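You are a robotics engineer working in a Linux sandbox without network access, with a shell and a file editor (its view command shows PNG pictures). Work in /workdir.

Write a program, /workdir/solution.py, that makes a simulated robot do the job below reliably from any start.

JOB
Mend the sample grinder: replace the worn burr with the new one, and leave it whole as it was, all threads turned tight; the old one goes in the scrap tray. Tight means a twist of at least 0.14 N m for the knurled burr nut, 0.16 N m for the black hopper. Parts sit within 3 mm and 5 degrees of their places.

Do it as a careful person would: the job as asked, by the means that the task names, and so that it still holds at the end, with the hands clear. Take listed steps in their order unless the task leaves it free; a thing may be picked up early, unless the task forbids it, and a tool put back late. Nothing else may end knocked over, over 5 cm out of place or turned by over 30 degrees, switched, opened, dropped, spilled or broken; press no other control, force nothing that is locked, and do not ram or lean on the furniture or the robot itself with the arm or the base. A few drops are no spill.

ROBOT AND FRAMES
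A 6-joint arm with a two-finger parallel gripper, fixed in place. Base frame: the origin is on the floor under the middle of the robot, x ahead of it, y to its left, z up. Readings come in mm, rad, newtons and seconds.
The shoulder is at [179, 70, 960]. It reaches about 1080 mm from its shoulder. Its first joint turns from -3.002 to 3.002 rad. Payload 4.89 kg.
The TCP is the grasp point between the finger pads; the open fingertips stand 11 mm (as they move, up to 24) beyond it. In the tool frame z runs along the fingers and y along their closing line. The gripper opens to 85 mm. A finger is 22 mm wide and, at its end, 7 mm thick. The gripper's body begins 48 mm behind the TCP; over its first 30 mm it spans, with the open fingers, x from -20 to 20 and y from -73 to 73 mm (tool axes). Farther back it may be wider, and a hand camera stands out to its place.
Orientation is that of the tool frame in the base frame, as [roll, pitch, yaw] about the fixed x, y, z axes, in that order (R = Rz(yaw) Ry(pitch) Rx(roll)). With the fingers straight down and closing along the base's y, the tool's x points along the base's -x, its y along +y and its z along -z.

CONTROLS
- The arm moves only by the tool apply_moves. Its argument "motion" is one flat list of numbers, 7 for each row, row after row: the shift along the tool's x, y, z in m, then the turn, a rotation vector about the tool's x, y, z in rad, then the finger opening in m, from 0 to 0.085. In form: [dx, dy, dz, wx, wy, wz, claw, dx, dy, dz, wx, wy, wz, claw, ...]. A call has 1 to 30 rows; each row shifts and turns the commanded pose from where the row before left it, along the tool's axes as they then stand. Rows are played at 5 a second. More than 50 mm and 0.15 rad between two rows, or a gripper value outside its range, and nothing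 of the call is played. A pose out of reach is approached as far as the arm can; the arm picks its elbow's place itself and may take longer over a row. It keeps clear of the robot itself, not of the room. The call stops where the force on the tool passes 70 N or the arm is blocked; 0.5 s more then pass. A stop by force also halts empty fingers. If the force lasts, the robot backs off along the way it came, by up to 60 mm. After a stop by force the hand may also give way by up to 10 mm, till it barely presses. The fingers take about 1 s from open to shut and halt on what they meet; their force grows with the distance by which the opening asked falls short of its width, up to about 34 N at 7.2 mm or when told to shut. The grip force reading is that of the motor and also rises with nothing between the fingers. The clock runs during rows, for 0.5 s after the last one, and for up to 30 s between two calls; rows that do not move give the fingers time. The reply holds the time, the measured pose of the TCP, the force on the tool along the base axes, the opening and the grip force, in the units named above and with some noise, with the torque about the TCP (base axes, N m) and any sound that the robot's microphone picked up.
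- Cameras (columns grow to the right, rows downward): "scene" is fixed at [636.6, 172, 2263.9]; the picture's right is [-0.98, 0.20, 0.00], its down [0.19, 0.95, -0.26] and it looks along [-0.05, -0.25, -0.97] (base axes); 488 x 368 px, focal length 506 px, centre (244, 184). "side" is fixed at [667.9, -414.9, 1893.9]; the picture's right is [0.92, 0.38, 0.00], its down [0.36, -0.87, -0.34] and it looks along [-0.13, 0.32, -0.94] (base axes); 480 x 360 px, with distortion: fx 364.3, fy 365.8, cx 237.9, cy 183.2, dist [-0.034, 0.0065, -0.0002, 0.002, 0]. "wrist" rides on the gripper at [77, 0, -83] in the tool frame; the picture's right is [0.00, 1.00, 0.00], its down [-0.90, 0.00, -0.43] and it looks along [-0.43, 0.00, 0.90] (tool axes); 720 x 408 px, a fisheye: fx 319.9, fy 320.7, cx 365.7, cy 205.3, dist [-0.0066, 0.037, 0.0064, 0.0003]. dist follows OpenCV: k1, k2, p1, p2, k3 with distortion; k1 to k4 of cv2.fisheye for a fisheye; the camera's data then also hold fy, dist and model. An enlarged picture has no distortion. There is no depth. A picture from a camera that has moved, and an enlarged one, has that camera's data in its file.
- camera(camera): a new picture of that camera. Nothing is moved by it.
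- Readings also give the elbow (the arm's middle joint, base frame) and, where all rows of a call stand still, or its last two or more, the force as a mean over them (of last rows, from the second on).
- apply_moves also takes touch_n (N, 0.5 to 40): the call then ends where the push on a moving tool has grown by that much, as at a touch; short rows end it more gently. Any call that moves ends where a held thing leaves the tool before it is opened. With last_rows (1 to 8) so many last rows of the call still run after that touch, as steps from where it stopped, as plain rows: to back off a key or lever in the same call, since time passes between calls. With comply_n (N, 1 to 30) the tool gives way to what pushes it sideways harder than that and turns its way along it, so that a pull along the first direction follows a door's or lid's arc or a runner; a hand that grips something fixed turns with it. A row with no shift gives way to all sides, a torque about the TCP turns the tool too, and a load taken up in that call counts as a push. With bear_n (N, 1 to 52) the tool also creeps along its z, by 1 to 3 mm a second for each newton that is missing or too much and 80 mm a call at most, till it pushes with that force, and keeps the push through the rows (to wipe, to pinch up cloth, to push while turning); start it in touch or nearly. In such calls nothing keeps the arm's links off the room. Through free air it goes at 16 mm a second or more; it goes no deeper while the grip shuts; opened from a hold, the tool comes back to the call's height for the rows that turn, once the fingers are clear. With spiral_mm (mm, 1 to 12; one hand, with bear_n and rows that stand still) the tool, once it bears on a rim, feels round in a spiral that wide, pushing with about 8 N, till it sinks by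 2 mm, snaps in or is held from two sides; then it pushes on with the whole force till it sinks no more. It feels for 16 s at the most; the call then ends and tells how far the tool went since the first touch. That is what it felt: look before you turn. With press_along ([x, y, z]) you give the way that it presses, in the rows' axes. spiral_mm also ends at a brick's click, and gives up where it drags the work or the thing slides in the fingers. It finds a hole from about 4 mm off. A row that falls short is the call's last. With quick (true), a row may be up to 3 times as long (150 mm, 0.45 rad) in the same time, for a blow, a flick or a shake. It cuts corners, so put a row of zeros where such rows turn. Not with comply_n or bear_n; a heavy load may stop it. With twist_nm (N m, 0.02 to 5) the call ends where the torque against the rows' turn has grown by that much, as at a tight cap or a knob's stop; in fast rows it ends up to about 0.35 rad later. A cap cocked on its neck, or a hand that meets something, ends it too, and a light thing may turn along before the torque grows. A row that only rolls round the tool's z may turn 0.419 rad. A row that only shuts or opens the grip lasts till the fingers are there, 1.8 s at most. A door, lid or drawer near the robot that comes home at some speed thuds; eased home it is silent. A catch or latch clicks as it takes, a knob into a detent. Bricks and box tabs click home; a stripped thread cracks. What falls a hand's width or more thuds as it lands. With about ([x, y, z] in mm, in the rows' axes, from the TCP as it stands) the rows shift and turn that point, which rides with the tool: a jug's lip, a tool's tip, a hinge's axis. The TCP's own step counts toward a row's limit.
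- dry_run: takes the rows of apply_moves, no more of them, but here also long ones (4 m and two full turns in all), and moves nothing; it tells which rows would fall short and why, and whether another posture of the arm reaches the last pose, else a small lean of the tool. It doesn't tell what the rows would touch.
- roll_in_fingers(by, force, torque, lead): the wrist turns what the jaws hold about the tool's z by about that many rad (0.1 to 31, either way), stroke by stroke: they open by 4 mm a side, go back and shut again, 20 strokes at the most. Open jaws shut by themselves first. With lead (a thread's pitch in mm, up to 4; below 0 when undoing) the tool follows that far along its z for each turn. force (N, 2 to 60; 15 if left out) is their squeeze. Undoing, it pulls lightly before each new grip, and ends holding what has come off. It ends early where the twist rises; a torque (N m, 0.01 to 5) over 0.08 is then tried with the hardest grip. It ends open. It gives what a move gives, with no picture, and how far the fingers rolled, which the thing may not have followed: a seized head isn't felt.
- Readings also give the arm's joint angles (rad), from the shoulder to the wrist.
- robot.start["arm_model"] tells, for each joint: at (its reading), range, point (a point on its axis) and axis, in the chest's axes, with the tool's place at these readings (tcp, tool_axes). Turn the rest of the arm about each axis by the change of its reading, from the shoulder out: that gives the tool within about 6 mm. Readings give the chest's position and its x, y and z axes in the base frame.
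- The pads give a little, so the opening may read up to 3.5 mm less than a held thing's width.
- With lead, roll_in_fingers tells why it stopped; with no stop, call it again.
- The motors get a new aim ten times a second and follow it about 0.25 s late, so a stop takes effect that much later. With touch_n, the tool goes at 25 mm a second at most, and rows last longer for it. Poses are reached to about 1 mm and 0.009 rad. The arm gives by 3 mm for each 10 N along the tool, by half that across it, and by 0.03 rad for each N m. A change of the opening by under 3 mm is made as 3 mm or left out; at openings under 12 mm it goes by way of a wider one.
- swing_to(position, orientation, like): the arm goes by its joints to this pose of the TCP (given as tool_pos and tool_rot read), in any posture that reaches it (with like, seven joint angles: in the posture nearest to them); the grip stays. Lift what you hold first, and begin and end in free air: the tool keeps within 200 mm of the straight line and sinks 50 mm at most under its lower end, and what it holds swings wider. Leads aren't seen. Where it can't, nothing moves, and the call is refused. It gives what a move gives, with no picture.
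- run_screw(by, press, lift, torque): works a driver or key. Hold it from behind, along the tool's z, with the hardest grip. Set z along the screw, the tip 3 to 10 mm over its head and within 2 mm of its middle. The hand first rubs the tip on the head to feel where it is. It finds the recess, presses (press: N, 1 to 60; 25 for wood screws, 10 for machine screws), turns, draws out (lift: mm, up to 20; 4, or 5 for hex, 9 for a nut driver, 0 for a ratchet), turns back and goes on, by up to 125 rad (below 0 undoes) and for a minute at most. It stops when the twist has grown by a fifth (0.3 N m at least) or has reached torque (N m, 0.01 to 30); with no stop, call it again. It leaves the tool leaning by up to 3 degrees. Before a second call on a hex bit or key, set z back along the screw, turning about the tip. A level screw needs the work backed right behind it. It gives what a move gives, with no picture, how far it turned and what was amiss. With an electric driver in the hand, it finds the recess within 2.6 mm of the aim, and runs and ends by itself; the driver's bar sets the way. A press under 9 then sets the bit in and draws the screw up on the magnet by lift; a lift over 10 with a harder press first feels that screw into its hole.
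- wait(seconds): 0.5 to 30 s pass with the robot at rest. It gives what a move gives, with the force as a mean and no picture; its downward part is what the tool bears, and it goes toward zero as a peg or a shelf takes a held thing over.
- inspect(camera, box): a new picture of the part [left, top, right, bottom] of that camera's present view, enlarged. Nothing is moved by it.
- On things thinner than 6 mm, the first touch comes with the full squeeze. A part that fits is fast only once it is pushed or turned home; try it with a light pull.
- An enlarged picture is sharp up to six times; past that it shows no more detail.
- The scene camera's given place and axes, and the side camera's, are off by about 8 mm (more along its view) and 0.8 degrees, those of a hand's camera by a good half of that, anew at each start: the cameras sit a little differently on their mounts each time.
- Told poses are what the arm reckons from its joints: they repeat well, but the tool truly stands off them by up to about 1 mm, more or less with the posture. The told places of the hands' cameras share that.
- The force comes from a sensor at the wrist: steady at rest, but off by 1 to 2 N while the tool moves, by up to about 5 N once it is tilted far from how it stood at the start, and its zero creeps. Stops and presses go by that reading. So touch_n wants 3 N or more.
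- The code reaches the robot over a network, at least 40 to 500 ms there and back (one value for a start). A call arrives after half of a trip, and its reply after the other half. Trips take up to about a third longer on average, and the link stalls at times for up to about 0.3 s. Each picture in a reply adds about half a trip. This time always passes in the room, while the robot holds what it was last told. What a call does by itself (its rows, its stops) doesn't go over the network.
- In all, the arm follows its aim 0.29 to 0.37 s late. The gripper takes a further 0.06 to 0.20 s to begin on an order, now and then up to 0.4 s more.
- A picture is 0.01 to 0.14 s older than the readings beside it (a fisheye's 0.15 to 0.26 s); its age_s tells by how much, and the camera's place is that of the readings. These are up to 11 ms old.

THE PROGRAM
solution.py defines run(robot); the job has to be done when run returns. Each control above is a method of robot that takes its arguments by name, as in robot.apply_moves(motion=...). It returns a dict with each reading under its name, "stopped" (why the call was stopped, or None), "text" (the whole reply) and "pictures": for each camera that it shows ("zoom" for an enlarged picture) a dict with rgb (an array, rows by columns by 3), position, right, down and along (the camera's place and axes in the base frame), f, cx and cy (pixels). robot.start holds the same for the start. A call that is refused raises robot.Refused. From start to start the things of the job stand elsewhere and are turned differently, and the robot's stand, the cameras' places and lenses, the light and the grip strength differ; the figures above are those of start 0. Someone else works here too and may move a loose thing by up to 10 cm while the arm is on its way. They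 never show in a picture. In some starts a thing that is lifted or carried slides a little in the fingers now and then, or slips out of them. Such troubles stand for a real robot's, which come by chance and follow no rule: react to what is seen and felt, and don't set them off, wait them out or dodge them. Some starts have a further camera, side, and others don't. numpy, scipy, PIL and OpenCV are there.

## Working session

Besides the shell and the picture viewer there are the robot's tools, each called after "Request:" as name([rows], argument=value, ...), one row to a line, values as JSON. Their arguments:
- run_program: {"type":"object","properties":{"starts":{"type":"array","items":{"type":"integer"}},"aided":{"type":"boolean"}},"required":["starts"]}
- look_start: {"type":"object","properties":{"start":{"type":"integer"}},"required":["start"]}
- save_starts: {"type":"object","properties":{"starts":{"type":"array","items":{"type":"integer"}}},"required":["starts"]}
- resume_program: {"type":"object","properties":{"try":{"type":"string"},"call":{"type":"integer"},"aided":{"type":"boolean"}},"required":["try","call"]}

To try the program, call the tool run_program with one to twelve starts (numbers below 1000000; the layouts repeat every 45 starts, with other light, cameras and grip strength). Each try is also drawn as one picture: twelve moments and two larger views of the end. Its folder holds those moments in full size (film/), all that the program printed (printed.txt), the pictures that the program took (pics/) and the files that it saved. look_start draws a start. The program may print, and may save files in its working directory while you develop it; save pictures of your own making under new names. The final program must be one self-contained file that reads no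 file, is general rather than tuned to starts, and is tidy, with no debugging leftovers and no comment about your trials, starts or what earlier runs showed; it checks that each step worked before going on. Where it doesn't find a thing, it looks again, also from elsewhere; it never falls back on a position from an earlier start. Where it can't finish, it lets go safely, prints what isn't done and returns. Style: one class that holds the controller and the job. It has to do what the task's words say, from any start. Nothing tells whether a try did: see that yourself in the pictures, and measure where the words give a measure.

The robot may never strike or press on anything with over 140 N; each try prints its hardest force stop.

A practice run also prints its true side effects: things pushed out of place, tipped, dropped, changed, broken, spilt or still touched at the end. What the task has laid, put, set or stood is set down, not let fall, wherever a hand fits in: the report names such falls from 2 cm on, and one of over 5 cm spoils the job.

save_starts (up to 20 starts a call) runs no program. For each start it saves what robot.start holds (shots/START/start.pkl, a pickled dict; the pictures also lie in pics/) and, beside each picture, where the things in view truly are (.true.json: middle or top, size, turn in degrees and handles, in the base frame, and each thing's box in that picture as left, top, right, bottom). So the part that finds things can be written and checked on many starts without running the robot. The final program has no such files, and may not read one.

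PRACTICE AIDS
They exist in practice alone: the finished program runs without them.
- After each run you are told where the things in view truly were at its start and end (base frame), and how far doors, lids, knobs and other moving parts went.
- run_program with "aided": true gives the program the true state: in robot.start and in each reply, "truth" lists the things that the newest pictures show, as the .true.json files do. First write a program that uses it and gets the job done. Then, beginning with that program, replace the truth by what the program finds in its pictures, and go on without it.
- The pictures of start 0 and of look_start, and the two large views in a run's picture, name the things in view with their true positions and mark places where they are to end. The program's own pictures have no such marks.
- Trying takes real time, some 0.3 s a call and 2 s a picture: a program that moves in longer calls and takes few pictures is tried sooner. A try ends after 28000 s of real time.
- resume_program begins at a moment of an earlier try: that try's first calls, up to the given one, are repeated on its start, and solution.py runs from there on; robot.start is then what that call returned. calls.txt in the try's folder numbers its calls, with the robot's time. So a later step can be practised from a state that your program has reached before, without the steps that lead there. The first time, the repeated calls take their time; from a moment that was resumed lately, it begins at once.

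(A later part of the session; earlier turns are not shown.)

```bash
cd /workdir && ls && ls runs | tail -30 && wc -l dev/main.py dev/wrap.py dev/x3.py
```

```text
build.sh
dev
m.png
m2.png
m_scene.png
mk.sh
mont.py
mont2.py
pics
runs
shots
show_true.py
solution.py
start0
013_start15
013_start3
013_start4
013_start9
014_start0
014_start1
014_start2
014_start4
014_start6
014_start7
015_start1
015_start10
015_start12
015_start13
015_start14
015_start16
015_start2
015_start4
015_start5
015_start6
015_start7
015_start8
016_start1
016_start10
016_start2
016_start4
016_start5
016_start6
016_start7
016_start8
 1334 dev/main.py
   69 dev/wrap.py
   25 dev/x3.py
 1428 total
```

```bash
cd /workdir && sed -n 1,520p dev/main.py
```

```text
"""Replace the sample grinder's worn burr.

Lengths are in mm, angles in rad, torques in N m. A part's foot is the middle
of its underside, its face the flat ring on its top. The tool's twist is its
turn about the vertical, counted from the direction in which the arm points.
"""
from types import SimpleNamespace as Record

import cv2
import numpy as np
from scipy.ndimage import maximum_filter1d
from scipy.optimize import least_squares
from scipy.spatial import ConvexHull
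from scipy.spatial.transform import Rotation

UP = np.array([0., 0., 1.])

# shape: heights and radii of the outside; radii: edges of the face; bore: inner radius of the underside;
# seat: foot over the bench when assembled; grip: TCP over the foot; width: between the fingers;
# thread: length that is screwed; tight, torque: least and aimed twist.
BURR = dict(shape=((0, 16.5), (9.5, 16.5), (24, 11.45)), height=24, outer=16.5, radii=(11.45, 4.35), bore=4.35,
            seat=143, grip=27.5, width=33, thread=0)
PARTS = {
    'hopper': Record(shape=((0, 35.5), (35, 35.5), (35, 28.6), (85, 28.6)), height=85, outer=35.5, radii=(28.6, 25.6),
                     bore=32, seat=136, grip=72, width=57.5, thread=4.5, pitch=2., tight=.16, torque=.25),
    'ring': Record(shape=((0, 26), (32, 26)), height=32, outer=26, radii=(26., 22.), bore=20,
                   seat=135, grip=34, width=52, thread=0),
    'nut': Record(shape=((0, 10.35), (15, 10.35)), height=15, outer=10.35, radii=(10.35, 4.2), bore=4.2,
                  seat=167, grip=26, width=20.4, thread=7.3, pitch=1.25, tight=.14, torque=.22),
    'worn burr': Record(**BURR),
    'new burr': Record(**BURR),
    'neck': Record(height=11.7, radii=(31.5, 26.8), seat=135),
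}
SHAFT_TIP = 178
TRAY_FLOOR = 4
WALL = 180  # behind the front edge of the instruction card
BENCH_GUESS = 910
STROKE = 2.75
LEANS = -.45, 1.2  # how far the hand can lean on the bench, with its camera below and above
ATTEMPTS = 6


class GrinderMender:
    """Arm control, vision and the job.

    InterruptedError means that a step went wrong and may be tried again,
    RuntimeError that the job cannot be finished.
    """

    def __init__(self, robot):
        self.robot = robot
        self.reading = robot.start
        self.aim = self.tool_pose()
        self.claw = 85.
        self.read_arm_model(robot.start)
        lens = self.make_view(robot.start['pictures']['wrist'], True)
        position, rotation = self.aim
        self.lens = dict(lens, position=(lens['position'] - position) @ rotation, axes=lens['axes'] @ rotation)
        self.mount = np.zeros(6)
        self.bench = BENCH_GUESS
        self.axis = None
        self.wood = None
        self.chart = None
        self.card = None
        self.tray = None
        self.stack = {name: PARTS[name].seat for name in ('worn burr', 'nut', 'ring', 'hopper')}
        self.places = {}
        self.spots = {}
        self.first_views = []
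        self.nut_normal = UP
        self.retries = 0
        self.held = None
        self.hold = None

    # ---- Geometry of the arm

    def read_arm_model(self, start):
        model = start['arm_model']
        points, axes = np.array(model['point']), np.array(model['axis'])
        self.base = points[0] + start['chest position']
        self.upper_arm = np.linalg.norm(np.cross(points[3] - points[1], axes[1]))
        self.forearm = np.linalg.norm(np.cross(points[4] - points[3], axes[1]))
        self.side_offset = (points[6] - points[0]) @ axes[1]
        self.wrist_offset = abs((points[6] - points[4]) @ axes[5])
        self.hand_length = (model['tcp'] - points[5]) @ axes[6]

    def tool_pose(self):
        return (np.array(self.reading['tool_pos'], float),
                Rotation.from_euler('xyz', self.reading['tool_rot']).as_matrix())

    def heading(self, point):
        """The first joint's angle when the wrist stands over this point."""
        x, y, _ = point - self.base
        return np.arctan2(y, x) - np.arcsin(self.side_offset / max(np.hypot(x, y), self.side_offset))

    def wrist_joints(self, position, rotation):
        """The three wrist joints from the hand inward, and the normal of the arm's plane."""
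        last = position - self.hand_length * rotation[:, 2]
        heading = self.heading(last)
        normal = np.array([-np.sin(heading), np.cos(heading), 0])
        middle = last - self.wrist_offset * self.unit(np.cross(rotation[:, 2], normal))
        return last, middle, middle - self.side_offset * normal, normal

    def within_reach(self, position, rotation, pivot=None):
        """The pose, leaned outward about a point of the tool as far as the arm's length demands."""
        if pivot is None:
            pivot = self.hold.foot if self.held else np.zeros(3)
        fixed = position + rotation @ pivot
        for _ in range(200):
            *_, first, normal = self.wrist_joints(position, rotation)
            if np.linalg.norm(first - self.base) <= self.upper_arm + self.forearm - 4.5:
                break
            rotation = Rotation.from_rotvec(-.004 * normal).as_matrix() @ rotation
            position = fixed - rotation @ pivot
        return position, rotation

    @staticmethod
    def unit(vector):
        return vector / (np.linalg.norm(vector, axis=-1, keepdims=True) + 1e-12)

    @classmethod
    def swing(cls, start, end):
        """The rotation vector of the least turn from one direction to another."""
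        axis = np.cross(start, end) + [1e-8, 0, 0]
        return cls.unit(axis) * np.arctan2(np.linalg.norm(axis), start @ end)

    @staticmethod
    def orient(yaw, lean=(0, 0, 0)):
        return (Rotation.from_rotvec(lean) * Rotation.from_euler('xyz', [np.pi, 0, np.pi + yaw])).as_matrix()

    def yaw_and_lean(self, position, rotation):
        lean = self.swing(-UP, rotation[:, 2])
        ahead = Rotation.from_rotvec(-lean).apply(-rotation[:, 0])
        heading = self.heading(position)
        return heading + (np.arctan2(ahead[1], ahead[0]) - heading + np.pi) % (2 * np.pi) - np.pi, lean

    def twist(self):
        return self.yaw_and_lean(*self.aim)[0] - self.heading(self.aim[0])

    # ---- Keeping clear

    def obstacles(self, ignore):
        """Upright cylinders as x, y, radius and height over the bench."""
        things = [[*foot[:2], PARTS[name].outer, PARTS[name].height]
                  for name, foot in self.places.items() if name != ignore]
        if self.axis is not None:
            things += [[*self.axis[:2], radius, height] for radius, height in
                       ((120, 10), (85, 118), (54, 138), (36, self.stack_height()))]
        if self.tray is not None and ignore != 'tray':
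            things.append([*self.tray.centre[:2], 60, 22])
        return np.array(things).reshape(-1, 4)

    def stack_height(self):
        return max([SHAFT_TIP] + [height + PARTS[name].height for name, height in self.stack.items()])

    def body(self, position, rotation, claw):
        """Spheres that cover the hand, its load, the wrist and the forearm."""
        spheres = [[0, 0, z, 44] for z in (-100, -140, -180)] + [[77, y, -92, 24] for y in (-10, 10)]
        for side in (-1, 1):
            spheres += [[0, side * (claw / 2 + 2), 12, 11], [0, side * (claw / 2 + 7), -15, 14],
                        [0, side * (claw / 4 + 32), -45, 21], [0, side * 38, -70, 22]]
        if self.held:
            spheres += [[*point, 0] for point in self.hold.rims]
        spheres = np.array(spheres, float)
        last, middle, first, normal = self.wrist_joints(position, rotation)
        span = np.linalg.norm(first - self.base)
        along = (span ** 2 + self.upper_arm ** 2 - self.forearm ** 2) / (2 * span)
        toward = (first - self.base) / span
        elbow = self.base + along * toward + np.sqrt(max(self.upper_arm ** 2 - along ** 2, 0)) * np.cross(toward, normal)
        arm = [last, middle, (middle + first) / 2] + [first + share * (elbow - first) for share in (0, .2, .4, .6)]
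        return np.vstack([position + spheres[:, :3] @ rotation.T, arm]), np.r_[spheres[:, 3], np.full(len(arm), 55)]

    def gaps(self, position, rotation, claw=None, ignore=None, lift=0.):
        """The least distance of the robot from the bench and from each obstacle, for one lift or an array of them."""
        centres, radii = self.body(position, rotation, self.claw if claw is None else claw)
        heights = centres[:, 2] - self.bench + np.array(lift)[..., None]
        gaps = [heights] + [np.maximum(np.hypot(*(centres[:, :2] - [x, y]).T) - radius, heights - height)
                            for x, y, radius, height in self.obstacles(ignore)]
        if self.card is not None:
            along, behind, _ = ((centres - self.card.centre) @ self.card.axes).T
            slope = .94 * (np.abs(behind - 96) - 96 + .36 * heights)
            gaps += [np.maximum(np.maximum(slope, np.abs(along) - 225), heights - 267), WALL - behind + 0 * heights]
        return np.moveaxis((np.array(gaps) - radii).min(-1), 0, -1)

    def crowding(self, position, rotation, claw=None, ignore=None):
        bench, *others = self.gaps(position, rotation, claw, ignore)
        return np.sum(np.minimum(np.array(others) - 25, 0) ** 2) + 100 * min(bench + 2, 0) ** 2

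    # ---- Moving

    def play(self, rows, **options):
        """Play rows of shift and turn. Returns the reason for a stop, if there was one."""
        shifts, turns = zip(*rows)
        rows = list(zip(np.diff(np.cumsum([np.zeros(3), *shifts], 0).round(1), axis=0), turns))
        for first in range(0, len(rows), 30):
            chunk = rows[first:first + 30]
            motion = [float(value) for shift, turn in chunk for value in (*(shift / 1000), *turn, self.claw / 1000)]
            self.reading = self.robot.apply_moves(motion=motion, **options)
            self.follow(chunk)
            if self.held and self.reading['opening'] < PARTS[self.held].width - 6:
                name, self.held = self.held, None
                self.places[name] = self.on_bench(self.aim[0])
                raise InterruptedError(f'the {name} slipped out of the fingers')
            if self.reading['stopped']:
                if not options:
                    raise InterruptedError(self.reading['stopped'])
                return self.reading['stopped']
        return None

    def follow(self, rows):
        """Keep track of the commanded pose, from which the next rows start."""
        position, rotation = self.aim
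        reached, turned = self.tool_pose()
        trail = [self.aim]
        for shift, turn in rows:
            trail += [(position + rotation @ shift * share, rotation @ Rotation.from_rotvec(turn * share).as_matrix())
                      for share in (.25, .5, .75, 1)]
            position, rotation = trail[-1]
        if self.reading['stopped']:
            position, rotation = min(trail, key=lambda pose: np.linalg.norm(pose[0] - reached)
                                     + 50 * np.linalg.norm(pose[1] - turned))
        if (np.linalg.norm(reached - position) > 5 or np.linalg.norm(turned - rotation) > .06
                or 'now the measured one' in self.reading['text']):
            position, rotation = reached, turned
        elif not self.reading['stopped'] and np.linalg.norm(sum(shift for shift, _ in rows)) > 20:
            position = position + .35 * (reached - position)
            rotation = rotation @ Rotation.from_rotvec(.35 * Rotation.from_matrix(rotation.T @ turned).as_rotvec()).as_matrix()
        self.aim = position, rotation

    @staticmethod
    def pause(count):
        return [(np.zeros(3), np.zeros(3))] * count

    def path(self, start, end, pace, extra=0):
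        """Poses along a straight line, no farther apart than the pace."""
        (yaw0, lean0), (yaw1, lean1) = self.yaw_and_lean(*start), self.yaw_and_lean(*end)
        turn = np.hypot(yaw1 - yaw0, np.linalg.norm(lean1 - lean0))
        count = int(max(np.linalg.norm(end[0] - start[0]) / pace, turn / .135)) + 1 + extra
        return [self.within_reach(start[0] + share * (end[0] - start[0]),
                                  self.orient(yaw0 + share * (yaw1 - yaw0), lean0 + share * (lean1 - lean0)))
                for share in np.linspace(0, 1, count + 1)[1:]]

    def rows_between(self, start, end, pace):
        for extra in range(100):
            poses = [start] + self.path(start, end, pace, extra)
            rows = [((p1 - p0) @ r0, Rotation.from_matrix(r0.T @ r1).as_rotvec())
                    for (p0, r0), (p1, r1) in zip(poses, poses[1:])]
            if all(np.linalg.norm(shift) < 49 and np.linalg.norm(turn) < .148 for shift, turn in rows):
                break
        return rows, poses[-1]

    def glide(self, *poses, pace=40., rest=0, **options):
        """Move in straight lines through the poses."""
        rows, start = [], self.aim
        for pose in poses:
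            leg, start = self.rows_between(start, self.within_reach(*pose), pace)
            rows += leg
        return self.play(rows + self.pause(rest), **options)

    def route(self, *corners):
        """A way from the present pose through others that goes over what is in the way. A load stays low."""
        poses = [self.aim]
        for corner in corners:
            poses += self.path(poses[-1], corner, 25. if self.held else 38.)
        margins = np.clip(np.minimum(self.gaps(*poses[0]), self.gaps(*poses[-1])) - 1, 3, 15)
        levels = self.bench + np.arange(450, 0, -5.)
        blocked = [(self.gaps(*pose, lift=levels - pose[0][2]) < margins).any(-1) for pose in poses]
        heights = maximum_filter1d([levels[flags].max(initial=self.bench) + 5 for flags in blocked], 3)
        route = [(np.r_[p[:2], height if self.held and 0 < index < len(poses) - 1 else max(height, p[2])], r)
                 for index, ((p, r), height) in enumerate(zip(poses, heights))]
        return route + poses[-1:]

    def risk(self, route):
        """How likely the load is to be lost on a route: the longer, higher and nearer to the bench's edge, the more."""
        points = np.array([position for position, _ in [self.aim] + route])
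        middles = (points[1:] + points[:-1]) / 2
        falls = middles[:, 2] - self.bench - PARTS[self.held].grip
        lengths = np.maximum(np.linalg.norm(np.diff(points, axis=0), axis=1), 25)
        return np.sum(lengths * (falls ** 2 + 600) * np.exp(-self.inland(middles) / 120))

    def travel(self, position, rotation):
        """Move to a pose and come to rest. A load takes the safest of several ways."""
        end = self.within_reach(position, rotation)
        route = self.route(end)
        if self.held and np.linalg.norm((end[0] - self.aim[0])[:2]) > 90:
            poses = self.path(self.aim, end, 50.)
            halfway = poses[len(poses) // 2]
            detours = [self.route((np.r_[point[:2], halfway[0][2]], halfway[1]), end)
                       for point in self.axis + self.circle(165, 0, 12) if np.hypot(*(point - self.base)[:2]) < 840]
            route = min([route] + detours, key=self.risk)
        self.glide(*route, pace=26. if self.held else 40., rest=2)

    def rise(self, height, pace=15.):
        self.glide((self.aim[0] + height * UP, self.aim[1]), pace=pace)

    def feel(self, position, rotation, force=4.):
        """Move slowly to a pose. Returns whether something was touched on the way."""
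        return bool(self.glide((position, rotation), pace=2.5, touch_n=force))

    def roll(self, angle, pitch=0., pace=.4, **options):
        """Turn about the tool's axis, clockwise from above, following a thread's pitch."""
        count = int(abs(angle) / pace) + 1
        step = angle / count
        return self.play([(UP * pitch * step / (2 * np.pi), UP * step)] * count, **options)

    def set_claw(self, opening):
        self.claw = float(np.clip(opening, 0, 85))
        self.play(self.pause(2))

    def grip(self, name):
        part = PARTS[name]
        self.set_claw(part.width - 9)
        if not part.width - 4 < self.reading['opening'] < 2 * part.outer + 4:
            raise InterruptedError(f'the fingers did not get hold of the {name}')

    def release(self, name):
        self.held = None
        self.set_claw(max(PARTS[name].width, self.reading['opening']) + 16)

    # ---- Pictures

    @staticmethod
    def make_view(picture, on_hand):
        rgb = picture['rgb'].astype(np.float32)
        axes = Rotation.from_matrix([picture['right'], picture['down'], picture['along']]).as_matrix()
        return dict(picture, rgb=rgb, tone=np.sqrt(rgb + 4), axes=axes, on_hand=on_hand)

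    def snapshot(self, camera='wrist'):
        return dict(self.make_view(self.robot.camera(camera=camera)['pictures'][camera], camera == 'wrist'), pose=self.aim)

    def close_up(self, centre, radius):
        """An enlarged wrist picture of a level disc, or None if that is out of view."""
        position, rotation = self.tool_pose()
        lens = dict(self.lens, position=position + rotation @ self.lens['position'], axes=self.lens['axes'] @ rotation.T)
        pixels = self.project(lens, centre + self.circle(radius, 0))
        size = lens['rgb'].shape[1::-1]
        low, high = np.clip([pixels.min(0) - 4, pixels.max(0) + 4], 0, size).astype(int)
        if (high - low).min() < 20:
            return None
        box = [int(value) for value in (*low, *high)]
        return self.make_view(self.robot.inspect(camera='wrist', box=box)['pictures']['zoom'], True)

    def camera_pose(self, view, mount=None):
        if not view['on_hand']:
            return view['position'], view['axes']
        mount = self.mount if mount is None else mount
        return view['position'] + mount[:3] @ view['axes'], Rotation.from_rotvec(mount[3:]).as_matrix() @ view['axes']

    def project(self, view, points):
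        origin, axes = self.camera_pose(view)
        x, y, z = np.moveaxis((points - origin) @ axes.T, -1, 0)
        off_axis = np.hypot(x, y) + 1e-9
        k = view.get('dist', np.zeros(4))
        if view.get('model') == 'fisheye':
            angle = np.arctan2(off_axis, z)
            scale = angle * np.polyval([k[3], k[2], k[1], k[0], 1], angle ** 2) / off_axis
        else:
            z = np.maximum(z, 1.)
            scale = np.polyval([k[1], k[0], 1], np.minimum(off_axis / z, 1.5) ** 2) / z
        return np.stack([view['cx'] + view['f'] * scale * x, view['cy'] + view.get('fy', view['f']) * scale * y], -1) - .5

    def sample(self, view, points, layer='rgb'):
        """A picture's values at a 2D array of points in space, and which of them it shows."""
        pixels = self.project(view, points).astype(np.float32)
        height, width = view['rgb'].shape[:2]
        seen = ((pixels > 1) & (pixels < [width - 2, height - 2])).all(-1)
        return cv2.remap(view[layer], pixels, None, cv2.INTER_LINEAR, borderMode=cv2.BORDER_REPLICATE), seen

    @staticmethod
    def circle(radius, height, count=8):
        angles = np.linspace(0, 2 * np.pi, count, endpoint=False)
        return np.stack([radius * np.cos(angles), radius * np.sin(angles), np.full(count, float(height))], -1)

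    @classmethod
    def grid(cls, centre, half, step, normal=UP):
        ticks = np.arange(-round(half / step), round(half / step) + 1) * step
        x, y = np.meshgrid(ticks, ticks)
        return centre + np.stack([x, y, 0 * x], -1) @ Rotation.from_rotvec(cls.swing(UP, normal)).as_matrix().T

    @classmethod
    def rims(cls, name, normal, count=8):
        """Circles round the outside of a part whose foot is at the origin."""
        circles = np.array([cls.circle(radius, height, count) for height, radius in PARTS[name].shape])
        return circles @ Rotation.from_rotvec(cls.swing(UP, normal)).as_matrix().T

    @staticmethod
    def peaks(score, points, count, spacing, least):
        score, found = score.copy(), []
        while len(found) < count and score.max() > least:
            found.append(points[np.unravel_index(score.argmax(), score.shape)])
            score[np.linalg.norm(points - found[-1], axis=-1) < spacing] = -np.inf
        return found

    def on_bench(self, point, height=0.):
        return np.r_[point[:2], self.bench + height]

    # ---- Round faces

    @staticmethod
    def edges(tone):
        """A picture's edges as complex numbers: their size is 0 to 1, their angle twice that of the edge."""
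        tone = cv2.GaussianBlur(tone, (0, 0), 1.)
        dx, dy = (np.atleast_3d(cv2.Sobel(tone, -1, *order, scale=1 / 8)) for order in ((1, 0), (0, 1)))
        return ((dx + 1j * dy) ** 2).sum(-1) / ((dx ** 2 + dy ** 2).sum(-1) + .02)

    def seen_edges(self, view, points):
        tone, seen = self.sample(view, points, 'tone')
        return self.edges(tone) * seen

    @staticmethod
    def agreement(edges, pattern):
        return sum(cv2.filter2D(share(edges).astype(np.float32), -1, share(pattern), borderType=cv2.BORDER_CONSTANT)
                   for share in (np.real, np.imag))

    def roundness(self, view, radii, points):
        """For each grid point, how well the picture's edges follow circles about it (0 to 1)."""
        step = np.linalg.norm(points[0, 1] - points[0, 0])
        x, y, _ = np.moveaxis(self.grid(0, max(radii) + 3 * step, step), -1, 0)
        bands = [np.exp(-.5 * ((np.hypot(x, y) - radius) / (.8 * step)) ** 2) for radius in radii]
        pattern = np.mean([band / band.sum() for band in bands], 0) * np.exp(2j * np.arctan2(y, x))
        return self.agreement(self.seen_edges(view, points), pattern)

    def rim_rays(self, view, rims, centre, normal, width):
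        """Rays from the camera to the strongest edges near a part's rims, with each one's radius and depth."""
        origin, axes = self.camera_pose(view)
        spokes = Rotation.from_rotvec(self.swing(UP, normal)).apply(self.circle(1, 0, 120))
        toward = self.unit(np.cross(normal, np.cross(origin - centre, normal)))
        offsets = np.linspace(-1.3, 1.3, 53) * width
        rays, found = [], []
        for radius, depth, between_pads in rims:
            shown = spokes[((depth == 0) | (spokes @ toward > .6)) & (between_pads * np.abs(spokes @ axes[0]) < .85)]
            middle = centre - depth * normal
            tone, seen = self.sample(view, middle + shown[:, None] * (radius + offsets)[:, None], 'tone')
            tone = cv2.GaussianBlur(tone, (0, 0), sigmaX=.14 / (offsets[1] - offsets[0]), sigmaY=.3)
            slope = np.linalg.norm(np.gradient(tone, offsets, axis=1), axis=-1)
            best = (slope * np.exp(-.5 * (offsets / width) ** 2))[:, 2:-2].argmax(1) + 2
            found.append(seen.all(1) & (slope[np.arange(len(best)), best] > .5))
            points = middle + shown * (radius + offsets[best])[:, None]
            rays.append(np.c_[points - origin, np.tile([radius, depth], (len(points), 1))][found[-1]])
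        return np.vstack(rays), np.concatenate(found).mean()

    def fit_face(self, view, rims, centre, normal, free_tilt):
        """Fit rims to the edges. Returns the face's centre, its normal and the share of the rims that was seen."""
        origin = self.camera_pose(view)[0]
        state = np.r_[centre, normal[:2] / normal[2]]
        tolerance = .4 + .008 * rims[0][0]

        def misfit(values):
            full = np.r_[values, state[len(values):], 1]
            axis = self.unit(full[3:])
            middles = full[:3] - origin - rays[:, 4:] * axis
            hits = rays[:, :3] * (middles @ axis / (rays[:, :3] @ axis))[:, None]
            return np.linalg.norm(hits - middles, axis=1) - rays[:, 3]

        for width, free in zip((1.4, 1.2, 1., .9), (3, 5, 5, 5) if free_tilt else (3, 3, 3)):
            rays, found = self.rim_rays(view, rims, centre, normal, width)
            if len(rays) < 60:
                return centre, normal, 0.
            fit = least_squares(misfit, state[:free], loss='cauchy', f_scale=tolerance, x_scale=[1, 1, 1, .02, .02][:free])
            state[:free] = fit.x
            centre, normal = state[:3].copy(), self.unit(np.r_[state[3:], 1])
        return centre, normal, found * np.mean(np.abs(fit.fun) < tolerance)

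    def colour_fits(self, view, name, centre, normal):
        """Whether a face is brass, red, rust or steel as it should be, judged against the wood. Glare passes."""
        if self.wood is None or name in ('hopper', 'neck'):
            return True
        ring = Rotation.from_rotvec(self.swing(UP, normal)).apply(self.circle(np.mean(PARTS[name].radii), 0, 24))
        rgb = self.sample(view, centre + ring[None])[0][0]
        if np.median(rgb[:, :2]) > 250:
            return True
        red, yellow, _ = (self.hue(rgb) - self.wood).T
        return {'nut': np.percentile(yellow - red, 80) > .25,
                'ring': np.percentile(red - yellow, 70) > .3,
                'worn burr': np.median(red) > .12 and np.median(yellow - red) < .25,
                'new burr': np.median(red + yellow) < -.1}[name]

    def measure(self, name, foot, search=8., lifts=(0,), normals=(UP,), free_tilt=False, on_shaft=False):
        """Measure a part near a guess in an enlarged picture. Returns None if it is not there."""
        part = PARTS[name]
        radius = part.radii[0]
        radii = (radius,) if on_shaft else part.radii
        guess = foot + part.height * normals[0]
        view = self.close_up(guess, radius + max(search, 6) + 2)
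        if view is None:
            return None
        origin = self.camera_pose(view)[0]
        options = []
        for normal in normals:
            for lift in lifts:
                middle = guess + (origin - guess) * lift / (origin - guess)[2]
                points = self.grid(middle, radius + search + 2, .4 + .004 * radius, normal)
                score = self.roundness(view, radii, points) * (np.linalg.norm(points - middle, axis=-1) <= search)
                options.append((score.max(), points[np.unravel_index(score.argmax(), score.shape)], normal))
        roundness, centre, normal = max(options, key=lambda option: option[0])
        rims = [(rim, 0, name == self.held and rim == radius) for rim in radii]
        if name == self.held == 'nut':
            rims.append((radius, part.height, False))
        centre, normal, quality = self.fit_face(view, rims, centre, normal, free_tilt)
        self.note(name, roundness, quality, view, centre, normal)
        if roundness < .45 or quality < .7 or not self.colour_fits(view, name, centre, normal):
            return None
        return Record(foot=centre - part.height * normal, normal=normal, centre=centre, view=view, origin=origin)

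    def note(self, *a):
        pass

    def levelled(self, name, sight, height):
        """A measured part's foot, given how high over the bench that is."""
        ray = sight.centre - sight.origin
        top = self.bench + height + PARTS[name].height
        return self.on_bench(sight.origin + ray * (top - sight.origin[2]) / ray[2], height)

    def spot_faces(self, view, name, foot, search):
        """Likely feet of a part, at the given foot's height, in a plain picture."""
        part = PARTS[name]
        top = foot + part.height * UP
        points = self.grid(top, search + max(part.radii), .8)
        score = self.roundness(view, part.radii, points)
        return [point - part.height * UP for point in self.peaks(score, points, 3, 15, .45)]
```

```bash
cd /workdir && sed -n 520,930p dev/main.py
```

```text
        return [point - part.height * UP for point in self.peaks(score, points, 3, 15, .45)]

    def vantage(self, target, twist, in_tool):
        """A pose clear of obstacles from which the target lies at a given place in the tool's frame, or farther."""
        for twist in sorted(np.r_[twist, np.linspace(-2.8, 2.8, 8)], key=lambda other: abs(other - twist)):
            rotation = self.orient(self.heading(target) + twist)
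            for extra in range(0, 260, 20):
                offset = np.array(in_tool, float) + extra * UP
                pose = self.within_reach(target - rotation @ offset, rotation, offset)
                if self.gaps(*pose).min() > 12:
                    return pose
        raise InterruptedError('there is no clear place to look from')

    # ---- Toppled parts

    def sketch(self, name, normal, foot, origin, flatten, size):
        """The edges that a part shows to a camera, in a square about its middle."""
        part = PARTS[name]
        rims = foot + self.rims(name, normal, 24)
        patches = [np.vstack(pair) for pair in zip(rims, rims[1:])]
        end, radii = -1, part.radii
        if (origin - rims.mean((0, 1))) @ normal < 0:
            patches, end, radii = patches[::-1], 0, (part.outer, part.bore)
        middle = rims[end].mean(0)
        if (origin - middle) @ (middle - rims.mean((0, 1))) > 0:
            patches += [middle + (rims[end] - middle) * radius / radii[0] for radius in radii]
        canvas = np.zeros((size, size), np.uint8)
        for index, patch in enumerate(patches):
            pixels = flatten(patch) - flatten(foot + part.height / 2 * normal) + size // 2
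            cv2.fillConvexPoly(canvas, cv2.convexHull((8 * pixels).astype(np.int32)), 50 + 50 * (index % 2), cv2.LINE_AA, 3)
        return self.edges(canvas.astype(np.float32) / 50)

    def match_lie(self, views, name, near, search, floors):
        """The pose in which a part best explains the edges in several views; its lowest point is on one of the floors."""
        part = PARTS[name]
        step = np.hypot(part.height, 2 * part.outer) / 48
        points = self.grid(self.on_bench(near, np.mean(floors) + part.outer), search + 50 * step, step)
        cameras = [(self.camera_pose(view)[0], self.seen_edges(view, points)) for view in views]
        normals = [np.array([x, y, z]) for tilt in np.linspace(0, np.pi, 13)
                   for x, y, z in self.circle(np.sin(tilt), np.cos(tilt), int(35.9 * np.sin(tilt)) + 1)]
        best = Record(score=-np.inf)
        for normal in normals:
            foot = self.on_bench(near, -self.rims(name, normal, 24)[..., 2].min())
            feet = np.vstack([self.grid(foot + floor * UP, search, step) for floor in floors]) - part.height / 2 * normal * [1, 1, 0]
            scores = []
            for origin, edges in cameras:
                def flatten(spots):
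                    rays = spots - origin
                    return ((origin + rays * (points[0, 0, 2] - origin[2]) / rays[..., 2:] - points[0, 0]) / step)[..., :2]

                pattern = self.sketch(name, normal, feet.mean((0, 1)), origin, flatten, 81)
                score = self.agreement(edges, pattern) / np.sqrt(np.abs(pattern).sum() * 500)
                scores.append(cv2.remap(score, flatten(feet + part.height / 2 * normal).astype(np.float32), None, cv2.INTER_LINEAR))
            score = np.sort(scores, 0)[1:].mean(0)
            if score.max() > best.score:
                best = Record(score=score.max(), foot=feet[np.unravel_index(score.argmax(), score.shape)], normal=normal)
        return best

    def examine(self, name, near, floors=range(0, 11, 2)):
        """Look from four sides at a place where a part may lie in any pose. Returns its foot and normal, or None."""
        part = PARTS[name]
        middle = self.on_bench(near, np.mean(floors) + part.outer)
        views = []
        for twist in sorted((-2.35, -.8, .8, 2.35), reverse=bool(self.twist() > 0)):
            self.travel(*self.vantage(middle, twist, (-60, 0, 100 + part.outer)))
            views.append(self.close_up(middle, 2 * part.outer + 45) or self.snapshot())
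        lie = self.match_lie(views, name, near, 35, floors)
        lie = self.match_lie(views, name, lie.foot + part.height / 2 * lie.normal, 6, floors)
        self.note_lie(name, near, floors, views, lie)
        return lie if lie.score > .45 else None

    def note_lie(self, *a):
        pass

    def changes(self, name):
        """Places where the bench no longer looks as it did at first, other than those of the known things."""
        part = PARTS[name]
        points = self.grid(self.on_bench(self.axis, part.outer), 480, 3)
        differences = []
        for before in self.first_views:
            self.travel(*before['pose'])
            (old, seen), (new, _) = (self.sample(view, points, 'tone') for view in (before, self.snapshot()))
            differences.append(cv2.GaussianBlur(np.linalg.norm(new - old, axis=-1) * seen, (0, 0), part.outer / 6))
        score = np.sort(differences, 0)[-3:-1].mean(0) * self.accessible(points)
        for other, foot in self.places.items():
            if other != name:
                score[np.linalg.norm((points - foot)[..., :2], axis=-1) < PARTS[other].outer + 10] = 0
        return [self.on_bench(point) for point in self.peaks(score, points, 4, 45, .6)]

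    def cross_grasp(self, name, lie):
        """The grasp across a toppled part that keeps clear and lets the hand turn it most nearly upright."""
        part = PARTS[name]
        heights = lie.foot[2] + self.rims(name, lie.normal, 24)[..., 2]
        level = np.hypot(*lie.normal[:2])
        point = lie.foot + (part.height / 2 + max(part.height / 6, 11 - part.height / 2) * level * (part.thread > 0)) * lie.normal
        point[2] = max(heights.min() + 26, heights.max() - 13 - 17 * level) - 16
        options = []
        for twist in np.linspace(-2.95, 2.95, 40):
            for lean in [(0, 0), (0, .3), (0, -.3), (.25, 0), (-.25, 0), (.5, 0), (-.5, 0)]:
                rotation = self.orient(self.heading(point) + twist) @ Rotation.from_rotvec([*lean, 0]).as_matrix()
                x, y, z = lie.normal @ rotation
                if abs(y) < .17:
                    pose = point - 16 * rotation[:, 2] + (3 * abs(lean[1]) + .6 * part.width * abs(lean[0])) * UP, rotation
                    tilt = np.arctan2(x, -z)
                    cost = 3000 * abs(tilt - np.clip(tilt, *LEANS)) + 20000 * y ** 2 + 600 * abs(lean[0]) + 300 * abs(lean[1])
                    options.append((cost + self.awkwardness(pose, 2 * part.outer + 14, name), pose))
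        return min(options, key=lambda option: option[0])[1]

    def turn_over(self, name, lie):
        """Pick up a toppled part, turn it as far toward upright as the hand can lean, and let it settle on a free spot."""
        part = PARTS[name]
        spots = self.free_spots(name)
        position, rotation = self.cross_grasp(name, lie)
        self.claw = min(2 * part.outer + 14, 85)
        self.descend(name, position, rotation, 45)
        self.grip(name)
        x, _, z = lie.normal @ rotation
        normal = self.unit(np.array([x, 0, z]))
        self.take_hold(name, lie.foot + part.height / 2 * (lie.normal - rotation @ normal), rotation @ normal)
        self.rise(25)
        lean = Rotation.from_rotvec([0, -np.clip(np.arctan2(x, -z), *LEANS), 0]).as_matrix()
        options = []
        for rank, spot in enumerate(spots):
            for twist in np.linspace(-2.4, 2.4, 17):
                rotation = self.orient(self.heading(spot) + twist) @ lean
                rims = self.hold.rims @ rotation.T
                pose = spot - np.r_[rims[:, :2].mean(0), rims[:, 2].min()], rotation
                options.append((self.awkwardness(pose, self.claw + 20, name) + 40 * rank, pose, spot))
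        _, (position, rotation), spot = min(options, key=lambda option: option[0])
        self.travel(position + 22 * UP, rotation)
        if not self.feel(position - 10 * UP, rotation) or self.aim[0][2] > position[2] + 10:
            raise InterruptedError(f'the {name} could not be set down')
        self.release(name)
        self.places[name] = self.spots[name] = spot
        if name == 'nut':
            self.nut_normal = rotation @ normal
        self.glide((self.aim[0] - 20 * rotation[:, 2] + 10 * UP, rotation), pace=8.)
        self.rise(2 * part.outer + 25)

    # ---- The bench

    @staticmethod
    def hue(rgb):
        """Redness, yellowness and brightness on a logarithmic scale."""
        red, green, blue = np.moveaxis(np.log(rgb + 6), -1, 0)
        return np.stack([red - green, green - blue, red], -1)

    def wood_colour(self, view):
        points = self.grid(self.axis, 300, 4)
        rgb, seen = self.sample(view, points)
        hue = self.hue(rgb)[seen & (np.linalg.norm(points - self.axis, axis=-1) > 90)]
        hue = hue[hue[:, 2] > np.percentile(hue[:, 2], 90) - .9]
        warmth = hue[:, 0] + hue[:, 1]
        return np.median(hue[np.abs(warmth - np.percentile(warmth, 85)) < .12], 0)

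    def woodiness(self, views, points, glare=0.):
        """How much each point looks like bare bench in at least one of the views (0 to 1)."""
        best = 0
        for view in views:
            rgb, seen = self.sample(view, points)
            red, yellow, bright = np.moveaxis(self.hue(rgb) - self.wood, -1, 0)
            paleness = np.maximum(-(red + yellow) - glare * np.clip(2.5 * bright + .25, 0, 1), red + yellow)
            unlike = np.linalg.norm([np.maximum(paleness, 0) / .27, (red - yellow) / .25, np.minimum(bright + .7, 0) / .45], axis=0)
            best = np.maximum(best, np.clip(1.5 - unlike, 0, 1) * seen)
        return best.astype(np.float32)

    def match_boxes(self, points, boxes, angles, allowed):
        """The best pose of a pattern of boxes, each given as a map and its left, right, near and far edge.

        allowed tells from the place of the grinder in the pattern's axes whether a pose is possible.
        """
        step = points[0, 1, 0] - points[0, 0, 0]
        offsets = self.grid(0, 1.3 * max(np.abs(edges).max() for _, edges in boxes), step)
        best = Record(score=-np.inf)
        for angle in angles:
            axes = Rotation.from_rotvec(angle * UP).as_matrix()
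            x, y, _ = np.moveaxis(offsets @ axes, -1, 0)
            score = allowed(*np.moveaxis((self.axis - points) @ axes, -1, 0)[:2]) - 1.
            for layer, (left, right, near, far) in boxes:
                inside = ((x >= left) & (x <= right) & (y >= near) & (y <= far)).astype(np.float32)
                score = score + cv2.filter2D(layer, -1, inside / inside.sum(), borderType=cv2.BORDER_CONSTANT)
            if score.max() > best.score:
                best = Record(score=score.max(), centre=points[np.unravel_index(score.argmax(), score.shape)], axes=axes)
        return best

    def spot_tray(self, views, centre, search):
        points = self.grid(self.on_bench(centre, 12), search + 80, 4)
        wood = self.woodiness(views, points)
        boxes = [(-wood, (-50, 50, -38, 38))] + [(wood / 4, edges) for edges in (
            (-55, 55, 50, 62), (-55, 55, -62, -50), (62, 74, -42, 42), (-74, -62, -42, 42))]
        tray = self.match_boxes(points, boxes, np.arange(0, np.pi, .13), lambda x, y: np.hypot(x, y) > 95)
        return tray if tray.score > .55 else None

    def spot_card(self, views):
        """The front edge of the instruction card, which stands like a tent and faces the grinder."""
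        points = self.grid(self.axis, 480, 6)
        wood = self.woodiness(views, points)
        bright = np.max([self.hue(rgb)[..., 2] * seen for rgb, seen in (self.sample(view, points) for view in views)], 0)
        paper = ((1 - wood) * np.clip(2.5 * (bright - self.wood[2]) + 1.5, 0, 1)).astype(np.float32)
        boxes = [(wood, (-205, 205, -20, 0)), (paper, (-205, 205, 0, 20)), (paper / 2, (-205, 205, 20, 100)),
                 (-paper / 6, (-245, -215, 0, 20)), (-paper / 6, (215, 245, 0, 20))]
        card = self.match_boxes(points, boxes, np.arange(0, 2 * np.pi, .04), lambda x, y: (abs(x) < 260) & (y < -50))
        return card if card.score > 1.2 else None

    def spot_loose(self, views, name):
        """Likely feet of a part anywhere on the bench: where two views show its face at the same place."""
        part = PARTS[name]
        points = self.grid(self.on_bench(self.axis, part.height), 480, 1.3)
        score = np.sort([self.roundness(view, part.radii, points) for view in views], 0)[-2:].mean(0)
        return [self.on_bench(point) for point in self.peaks(score * self.accessible(points), points, 4, 30, .45)]

    def accessible(self, points):
        """Which points are within reach on the bench, and neither under the card nor behind it."""
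        free = (np.linalg.norm((points - self.base)[..., :2], axis=-1) < 1000) & (self.inland(points) > -15)
        if self.card is not None:
            along, behind, _ = np.moveaxis((points - self.card.centre) @ self.card.axes, -1, 0)
            free &= behind < np.where(np.abs(along) < 215, 0, 70)
        return free

    def inland(self, points):
        """How far points are from the edge of the bench."""
        return -(points[..., :2] @ self.chart.edges[:, :2].T + self.chart.edges[:, 2]).max(-1)

    def survey(self, stations):
        """Plain pictures of the bench from high up; a station is an offset from the grinder and a twist."""
        views = []
        for x, y, twist in stations:
            self.travel(*self.vantage(self.axis + [x, y, 0], twist, (20, 0, 340)))
            views.append(self.snapshot())
        return views

    def chart_bench(self, views):
        """Map the bench's edges, and how far each point is from anything that is not bare wood."""
        points = self.grid(self.axis, 480, 4)
        _, patches = cv2.connectedComponents((cv2.medianBlur(self.woodiness(views, points), 3) > .95).astype(np.uint8))
        bare = (patches > 0) & (np.bincount(patches.ravel())[patches] > 900)
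        room = 4 * cv2.distanceTransform(np.pad(bare, 1).astype(np.uint8), cv2.DIST_L2, 5)[1:-1, 1:-1]
        corners = [points[room > 20][:, None] + self.circle(20, 0), self.axis + self.circle(60, 0)]
        if self.card is not None:
            corners.append(self.card.centre + [[-200, 400, 0], [200, 400, 0]] @ self.card.axes.T)
        outline = ConvexHull(np.vstack([group.reshape(-1, 3) for group in corners])[:, :2])
        self.chart = Record(points=points[::3, ::3].reshape(-1, 3), room=room[::3, ::3].ravel(), edges=outline.equations)

    def wide_survey(self):
        return self.survey([(-150, 120, -1.5), (-150, -40, 1.), (180, -40, 1.), (180, 120, -1.5)])

    def find_tray(self):
        """Look at the tray where it was, and over the whole bench if it is not there."""
        for attempt, twist in enumerate((0., 1.3, -1.3, 0.)):
            if self.tray is None or attempt >= 2:
                self.tray = self.spot_tray(self.wide_survey(), self.axis, 420) or self.tray
            if self.tray is not None:
                self.travel(*self.vantage(self.tray.centre, twist, (70, 0, 150)))
                tray = self.spot_tray([self.snapshot()], self.tray.centre, 130)
                if tray is not None:
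                    self.tray = tray
                    return
        raise RuntimeError('the scrap tray was not found')

    def look_for(self, name, near, twist):
        """Look from above for a part that stands on the bench near a place. Returns its foot and normal, or None."""
        self.travel(*self.vantage(self.on_bench(near, PARTS[name].height), twist, (20, 0, 160)))
        for guess in self.spot_faces(self.snapshot(), name, self.on_bench(near), 130):
            sight = self.measure(name, guess) if self.accessible(guess) else None
            if sight is not None and -8 < sight.foot[2] - self.bench < 13:
                return Record(foot=self.standing(name, sight), normal=UP)
        return None

    def standing(self, name, sight):
        """A measured part's foot: on the bench, unless it is clearly on top of something."""
        height = sight.foot[2] - self.bench
        return self.levelled(name, sight, height if height > 5 else 0)

    def locate(self, name):
        """A loose part's foot and normal: sought where it was, where the bench has changed, then anywhere."""
        def places():
            if name in self.places:
                yield self.places[name]
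            yield from self.changes(name)
            yield from self.spot_loose(self.wide_survey(), name)

        for place in places():
            lie = self.look_for(name, place, 0.) or self.examine(name, place)
            if lie is not None:
                if name == 'nut' and lie.normal @ self.nut_normal < 0:
                    lie = Record(foot=lie.foot + PARTS[name].height * lie.normal, normal=-lie.normal)
                self.places[name] = np.r_[(lie.foot + PARTS[name].height / 2 * lie.normal)[:2], lie.foot[2]]
                return lie
        raise RuntimeError(f'the {name} was not found on the bench')

    def find_loose(self, name):
        """Find a part on the bench, and stand it up if it has toppled."""
        for _ in range(6):
            self.claw = 85.
            lie = self.locate(name)
            if lie.normal[2] > .95:
                return
            self.turn_over(name, lie)
        raise InterruptedError(f'the {name} does not stand up')

    def free_spots(self, name):
        """Places to put a part aside, the best first: roomy, near the grinder and far from the bench's edges."""
        outer = PARTS[name].outer
        points, room = self.chart.points, self.chart.room - outer
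        for x, y, radius, height in self.obstacles(name):
            room = np.minimum(room, np.hypot(points[:, 0] - x, points[:, 1] - y) - radius - outer - .15 * height)
        reach = np.linalg.norm((points - self.base)[:, :2], axis=1)
        score = (np.minimum(room, 40) - .15 * np.linalg.norm(points - self.axis, axis=1)
                 + .3 * np.minimum(self.inland(points), 260) - .3 * np.maximum(reach - 740, 0))
        score[(room < 5) | (reach > 820) | ~self.accessible(points)] = -np.inf
        spots = self.peaks(score, points, 14, 30, -np.inf)
        merit = [score[np.linalg.norm(points - spot, axis=1).argmin()] - np.sqrt(self.best_grasp(name, spot, 0., (0,))[0])
                 for spot in spots]
        return [spots[index] for index in np.argsort(merit)[::-1]]

    def find_spot(self, name):
        """Reserve for a part a spot that is seen to be bare."""
        for least in (.6, .2):
            for spot in self.free_spots(name)[:4]:
                self.travel(*self.vantage(spot, 0., (70, 0, 170)))
                bare = self.woodiness([self.snapshot()], self.grid(spot, PARTS[name].outer + 10, 2), glare=.4)
                self.note('bare', np.percentile(cv2.blur(bare, (9, 9)), 2))
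                if np.percentile(cv2.blur(bare, (9, 9)), 2) > least:
                    self.spots[name] = spot
                    return
        raise RuntimeError(f'there is no free place for the {name}')

    # ---- The grinder

    def spot_grinders(self, view):
        """Likely places of the grinder: a dark hopper on a light body over a dark plate."""
        origin, axes = self.camera_pose(view)
        points = self.grid(origin + axes[2] * (self.bench - origin[2]) / axes[2, 2], 500, 6)
        level = cv2.GaussianBlur(np.log(view['rgb'].mean(-1) + 2), (0, 0), .7)
        low, high = np.percentile(level, [3, 97])
        view = dict(view, level=np.clip((level - low) / (high - low), 0, 1).astype(np.float32))
        toward = self.unit((origin - points) * [1, 1, 0])

        def light(offsets):
            return np.array([self.sample(view, points + offset, 'level')[0] for offset in offsets])

        hopper = light(np.vstack([self.circle(22, height) for height in (150, 185, 218)])).mean(0)
        body = light([47 * (np.cos(angle) * toward + np.sin(angle) * np.cross(UP, toward)) + height * UP
                      for angle in np.linspace(-1.4, 1.4, 7) for height in (105, 125)]).mean(0)
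        rim = light(self.circle(88, 8, 24))
        plate = np.mean([np.roll(rim, shift, 0) for shift in (-2, -1, 1, 2)], 0).min(0)
        score = (1.5 * body - hopper - .5 * plate) * self.sample(view, points + 130 * UP)[1]
        score[np.linalg.norm(points - self.base, axis=-1) > 950] = 0
        return self.peaks(score, points, 2, 70, .5)

    def find_grinder(self):
        """Find the grinder with the fixed cameras and confirm it by the nut inside the hopper."""
        nut = PARTS['nut']
        cameras = [camera for camera in ('scene', 'side') if camera in self.robot.start['pictures']]
        self.rise(max(self.bench + 340 - self.aim[0][2], 0), 40)
        for twist in (0., 1.5, -1.5):
            for camera in cameras + ['wrist']:
                for place in self.spot_grinders(self.snapshot(camera)):
                    self.travel(*self.vantage(self.on_bench(place, nut.seat), twist, (65, 0, 175)))
                    for guess in self.spot_faces(self.snapshot(), 'nut', self.on_bench(place, nut.seat), 70):
                        sight = self.measure('nut', guess, lifts=range(-45, 46, 15))
                        if sight is not None and abs(sight.foot[2] - guess[2]) < 60:
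                            self.bench = sight.foot[2] - nut.seat
                            self.axis = self.on_bench(sight.foot)
                            return
        raise RuntimeError('the grinder was not found')

    def calibrate(self, sights, nut_top, certainty):
        """Solve for the wrist camera's true mount and the nut's place from several sights of the nut."""
        def misfit(state):
            errors = [state[:6] / [5, 5, 12, .01, .01, .01], [(state[8] - nut_top) / certainty, (state[9] - 1) / .01]]
            for view, seen in sights:
                origin, axes = self.camera_pose(view, state[:6])
                expected = axes @ (state[6:9] - origin)
                distance = np.linalg.norm(expected)
                errors += [(expected - self.unit(seen) * distance) / .15, [distance - state[9] * np.linalg.norm(seen)]]
            return np.concatenate(errors)

        start = np.r_[self.mount, self.axis[:2], nut_top, 1]
        state = least_squares(misfit, start, loss='soft_l1', f_scale=2, x_scale=[1, 1, 1, .005, .005, .005, 1, 1, 1, .01]).x
        self.mount = state[:6]
        self.bench = state[8] - PARTS['nut'].seat - PARTS['nut'].height
        self.axis = self.on_bench(state[6:9])
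        return np.median(np.abs(misfit(state)[8:]))

    def study_grinder(self):
        """Circle over the grinder to calibrate the camera, and touch the hopper for the heights.

        Returns the plain pictures of the bench that were taken on the way.
        """
        nut, hopper = PARTS['nut'], PARTS['hopper']
        sights, views = [], []
        self.claw = 85.
        for twist, in_tool in ((2.35, (40, 0, 185)), (.8, (60, 45, 185)), (-.8, (45, 0, 185)), (-2.35, (60, -45, 185)),
                               (-2.35, (35, 0, 95)), (-.8, (80, 0, 90)), (.8, (35, 0, 90))):
            foot = self.on_bench(self.axis, nut.seat)
            self.travel(*self.vantage(foot + nut.height * UP, twist, in_tool))
            if len(views) < 4:
                views.append(self.snapshot())
            sight = self.measure('nut', foot, 14, (-12, 0, 12))
            if sight is not None:
                sights.append((sight.view, self.camera_pose(sight.view)[1] @ (sight.centre - sight.origin)))
                self.calibrate(sights, foot[2] + nut.height, 15)
        if len(sights) < 5:
            raise InterruptedError('the nut was not seen from enough sides')
        rim = hopper.seat + hopper.height
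        self.claw = 50.
        rotation = self.orient(self.heading(self.axis))
        self.travel(self.on_bench(self.axis, rim + 48), rotation)
        if not self.feel(self.on_bench(self.axis, rim - 10), rotation, 3.5):
            raise InterruptedError("the hopper's rim was not felt")
```

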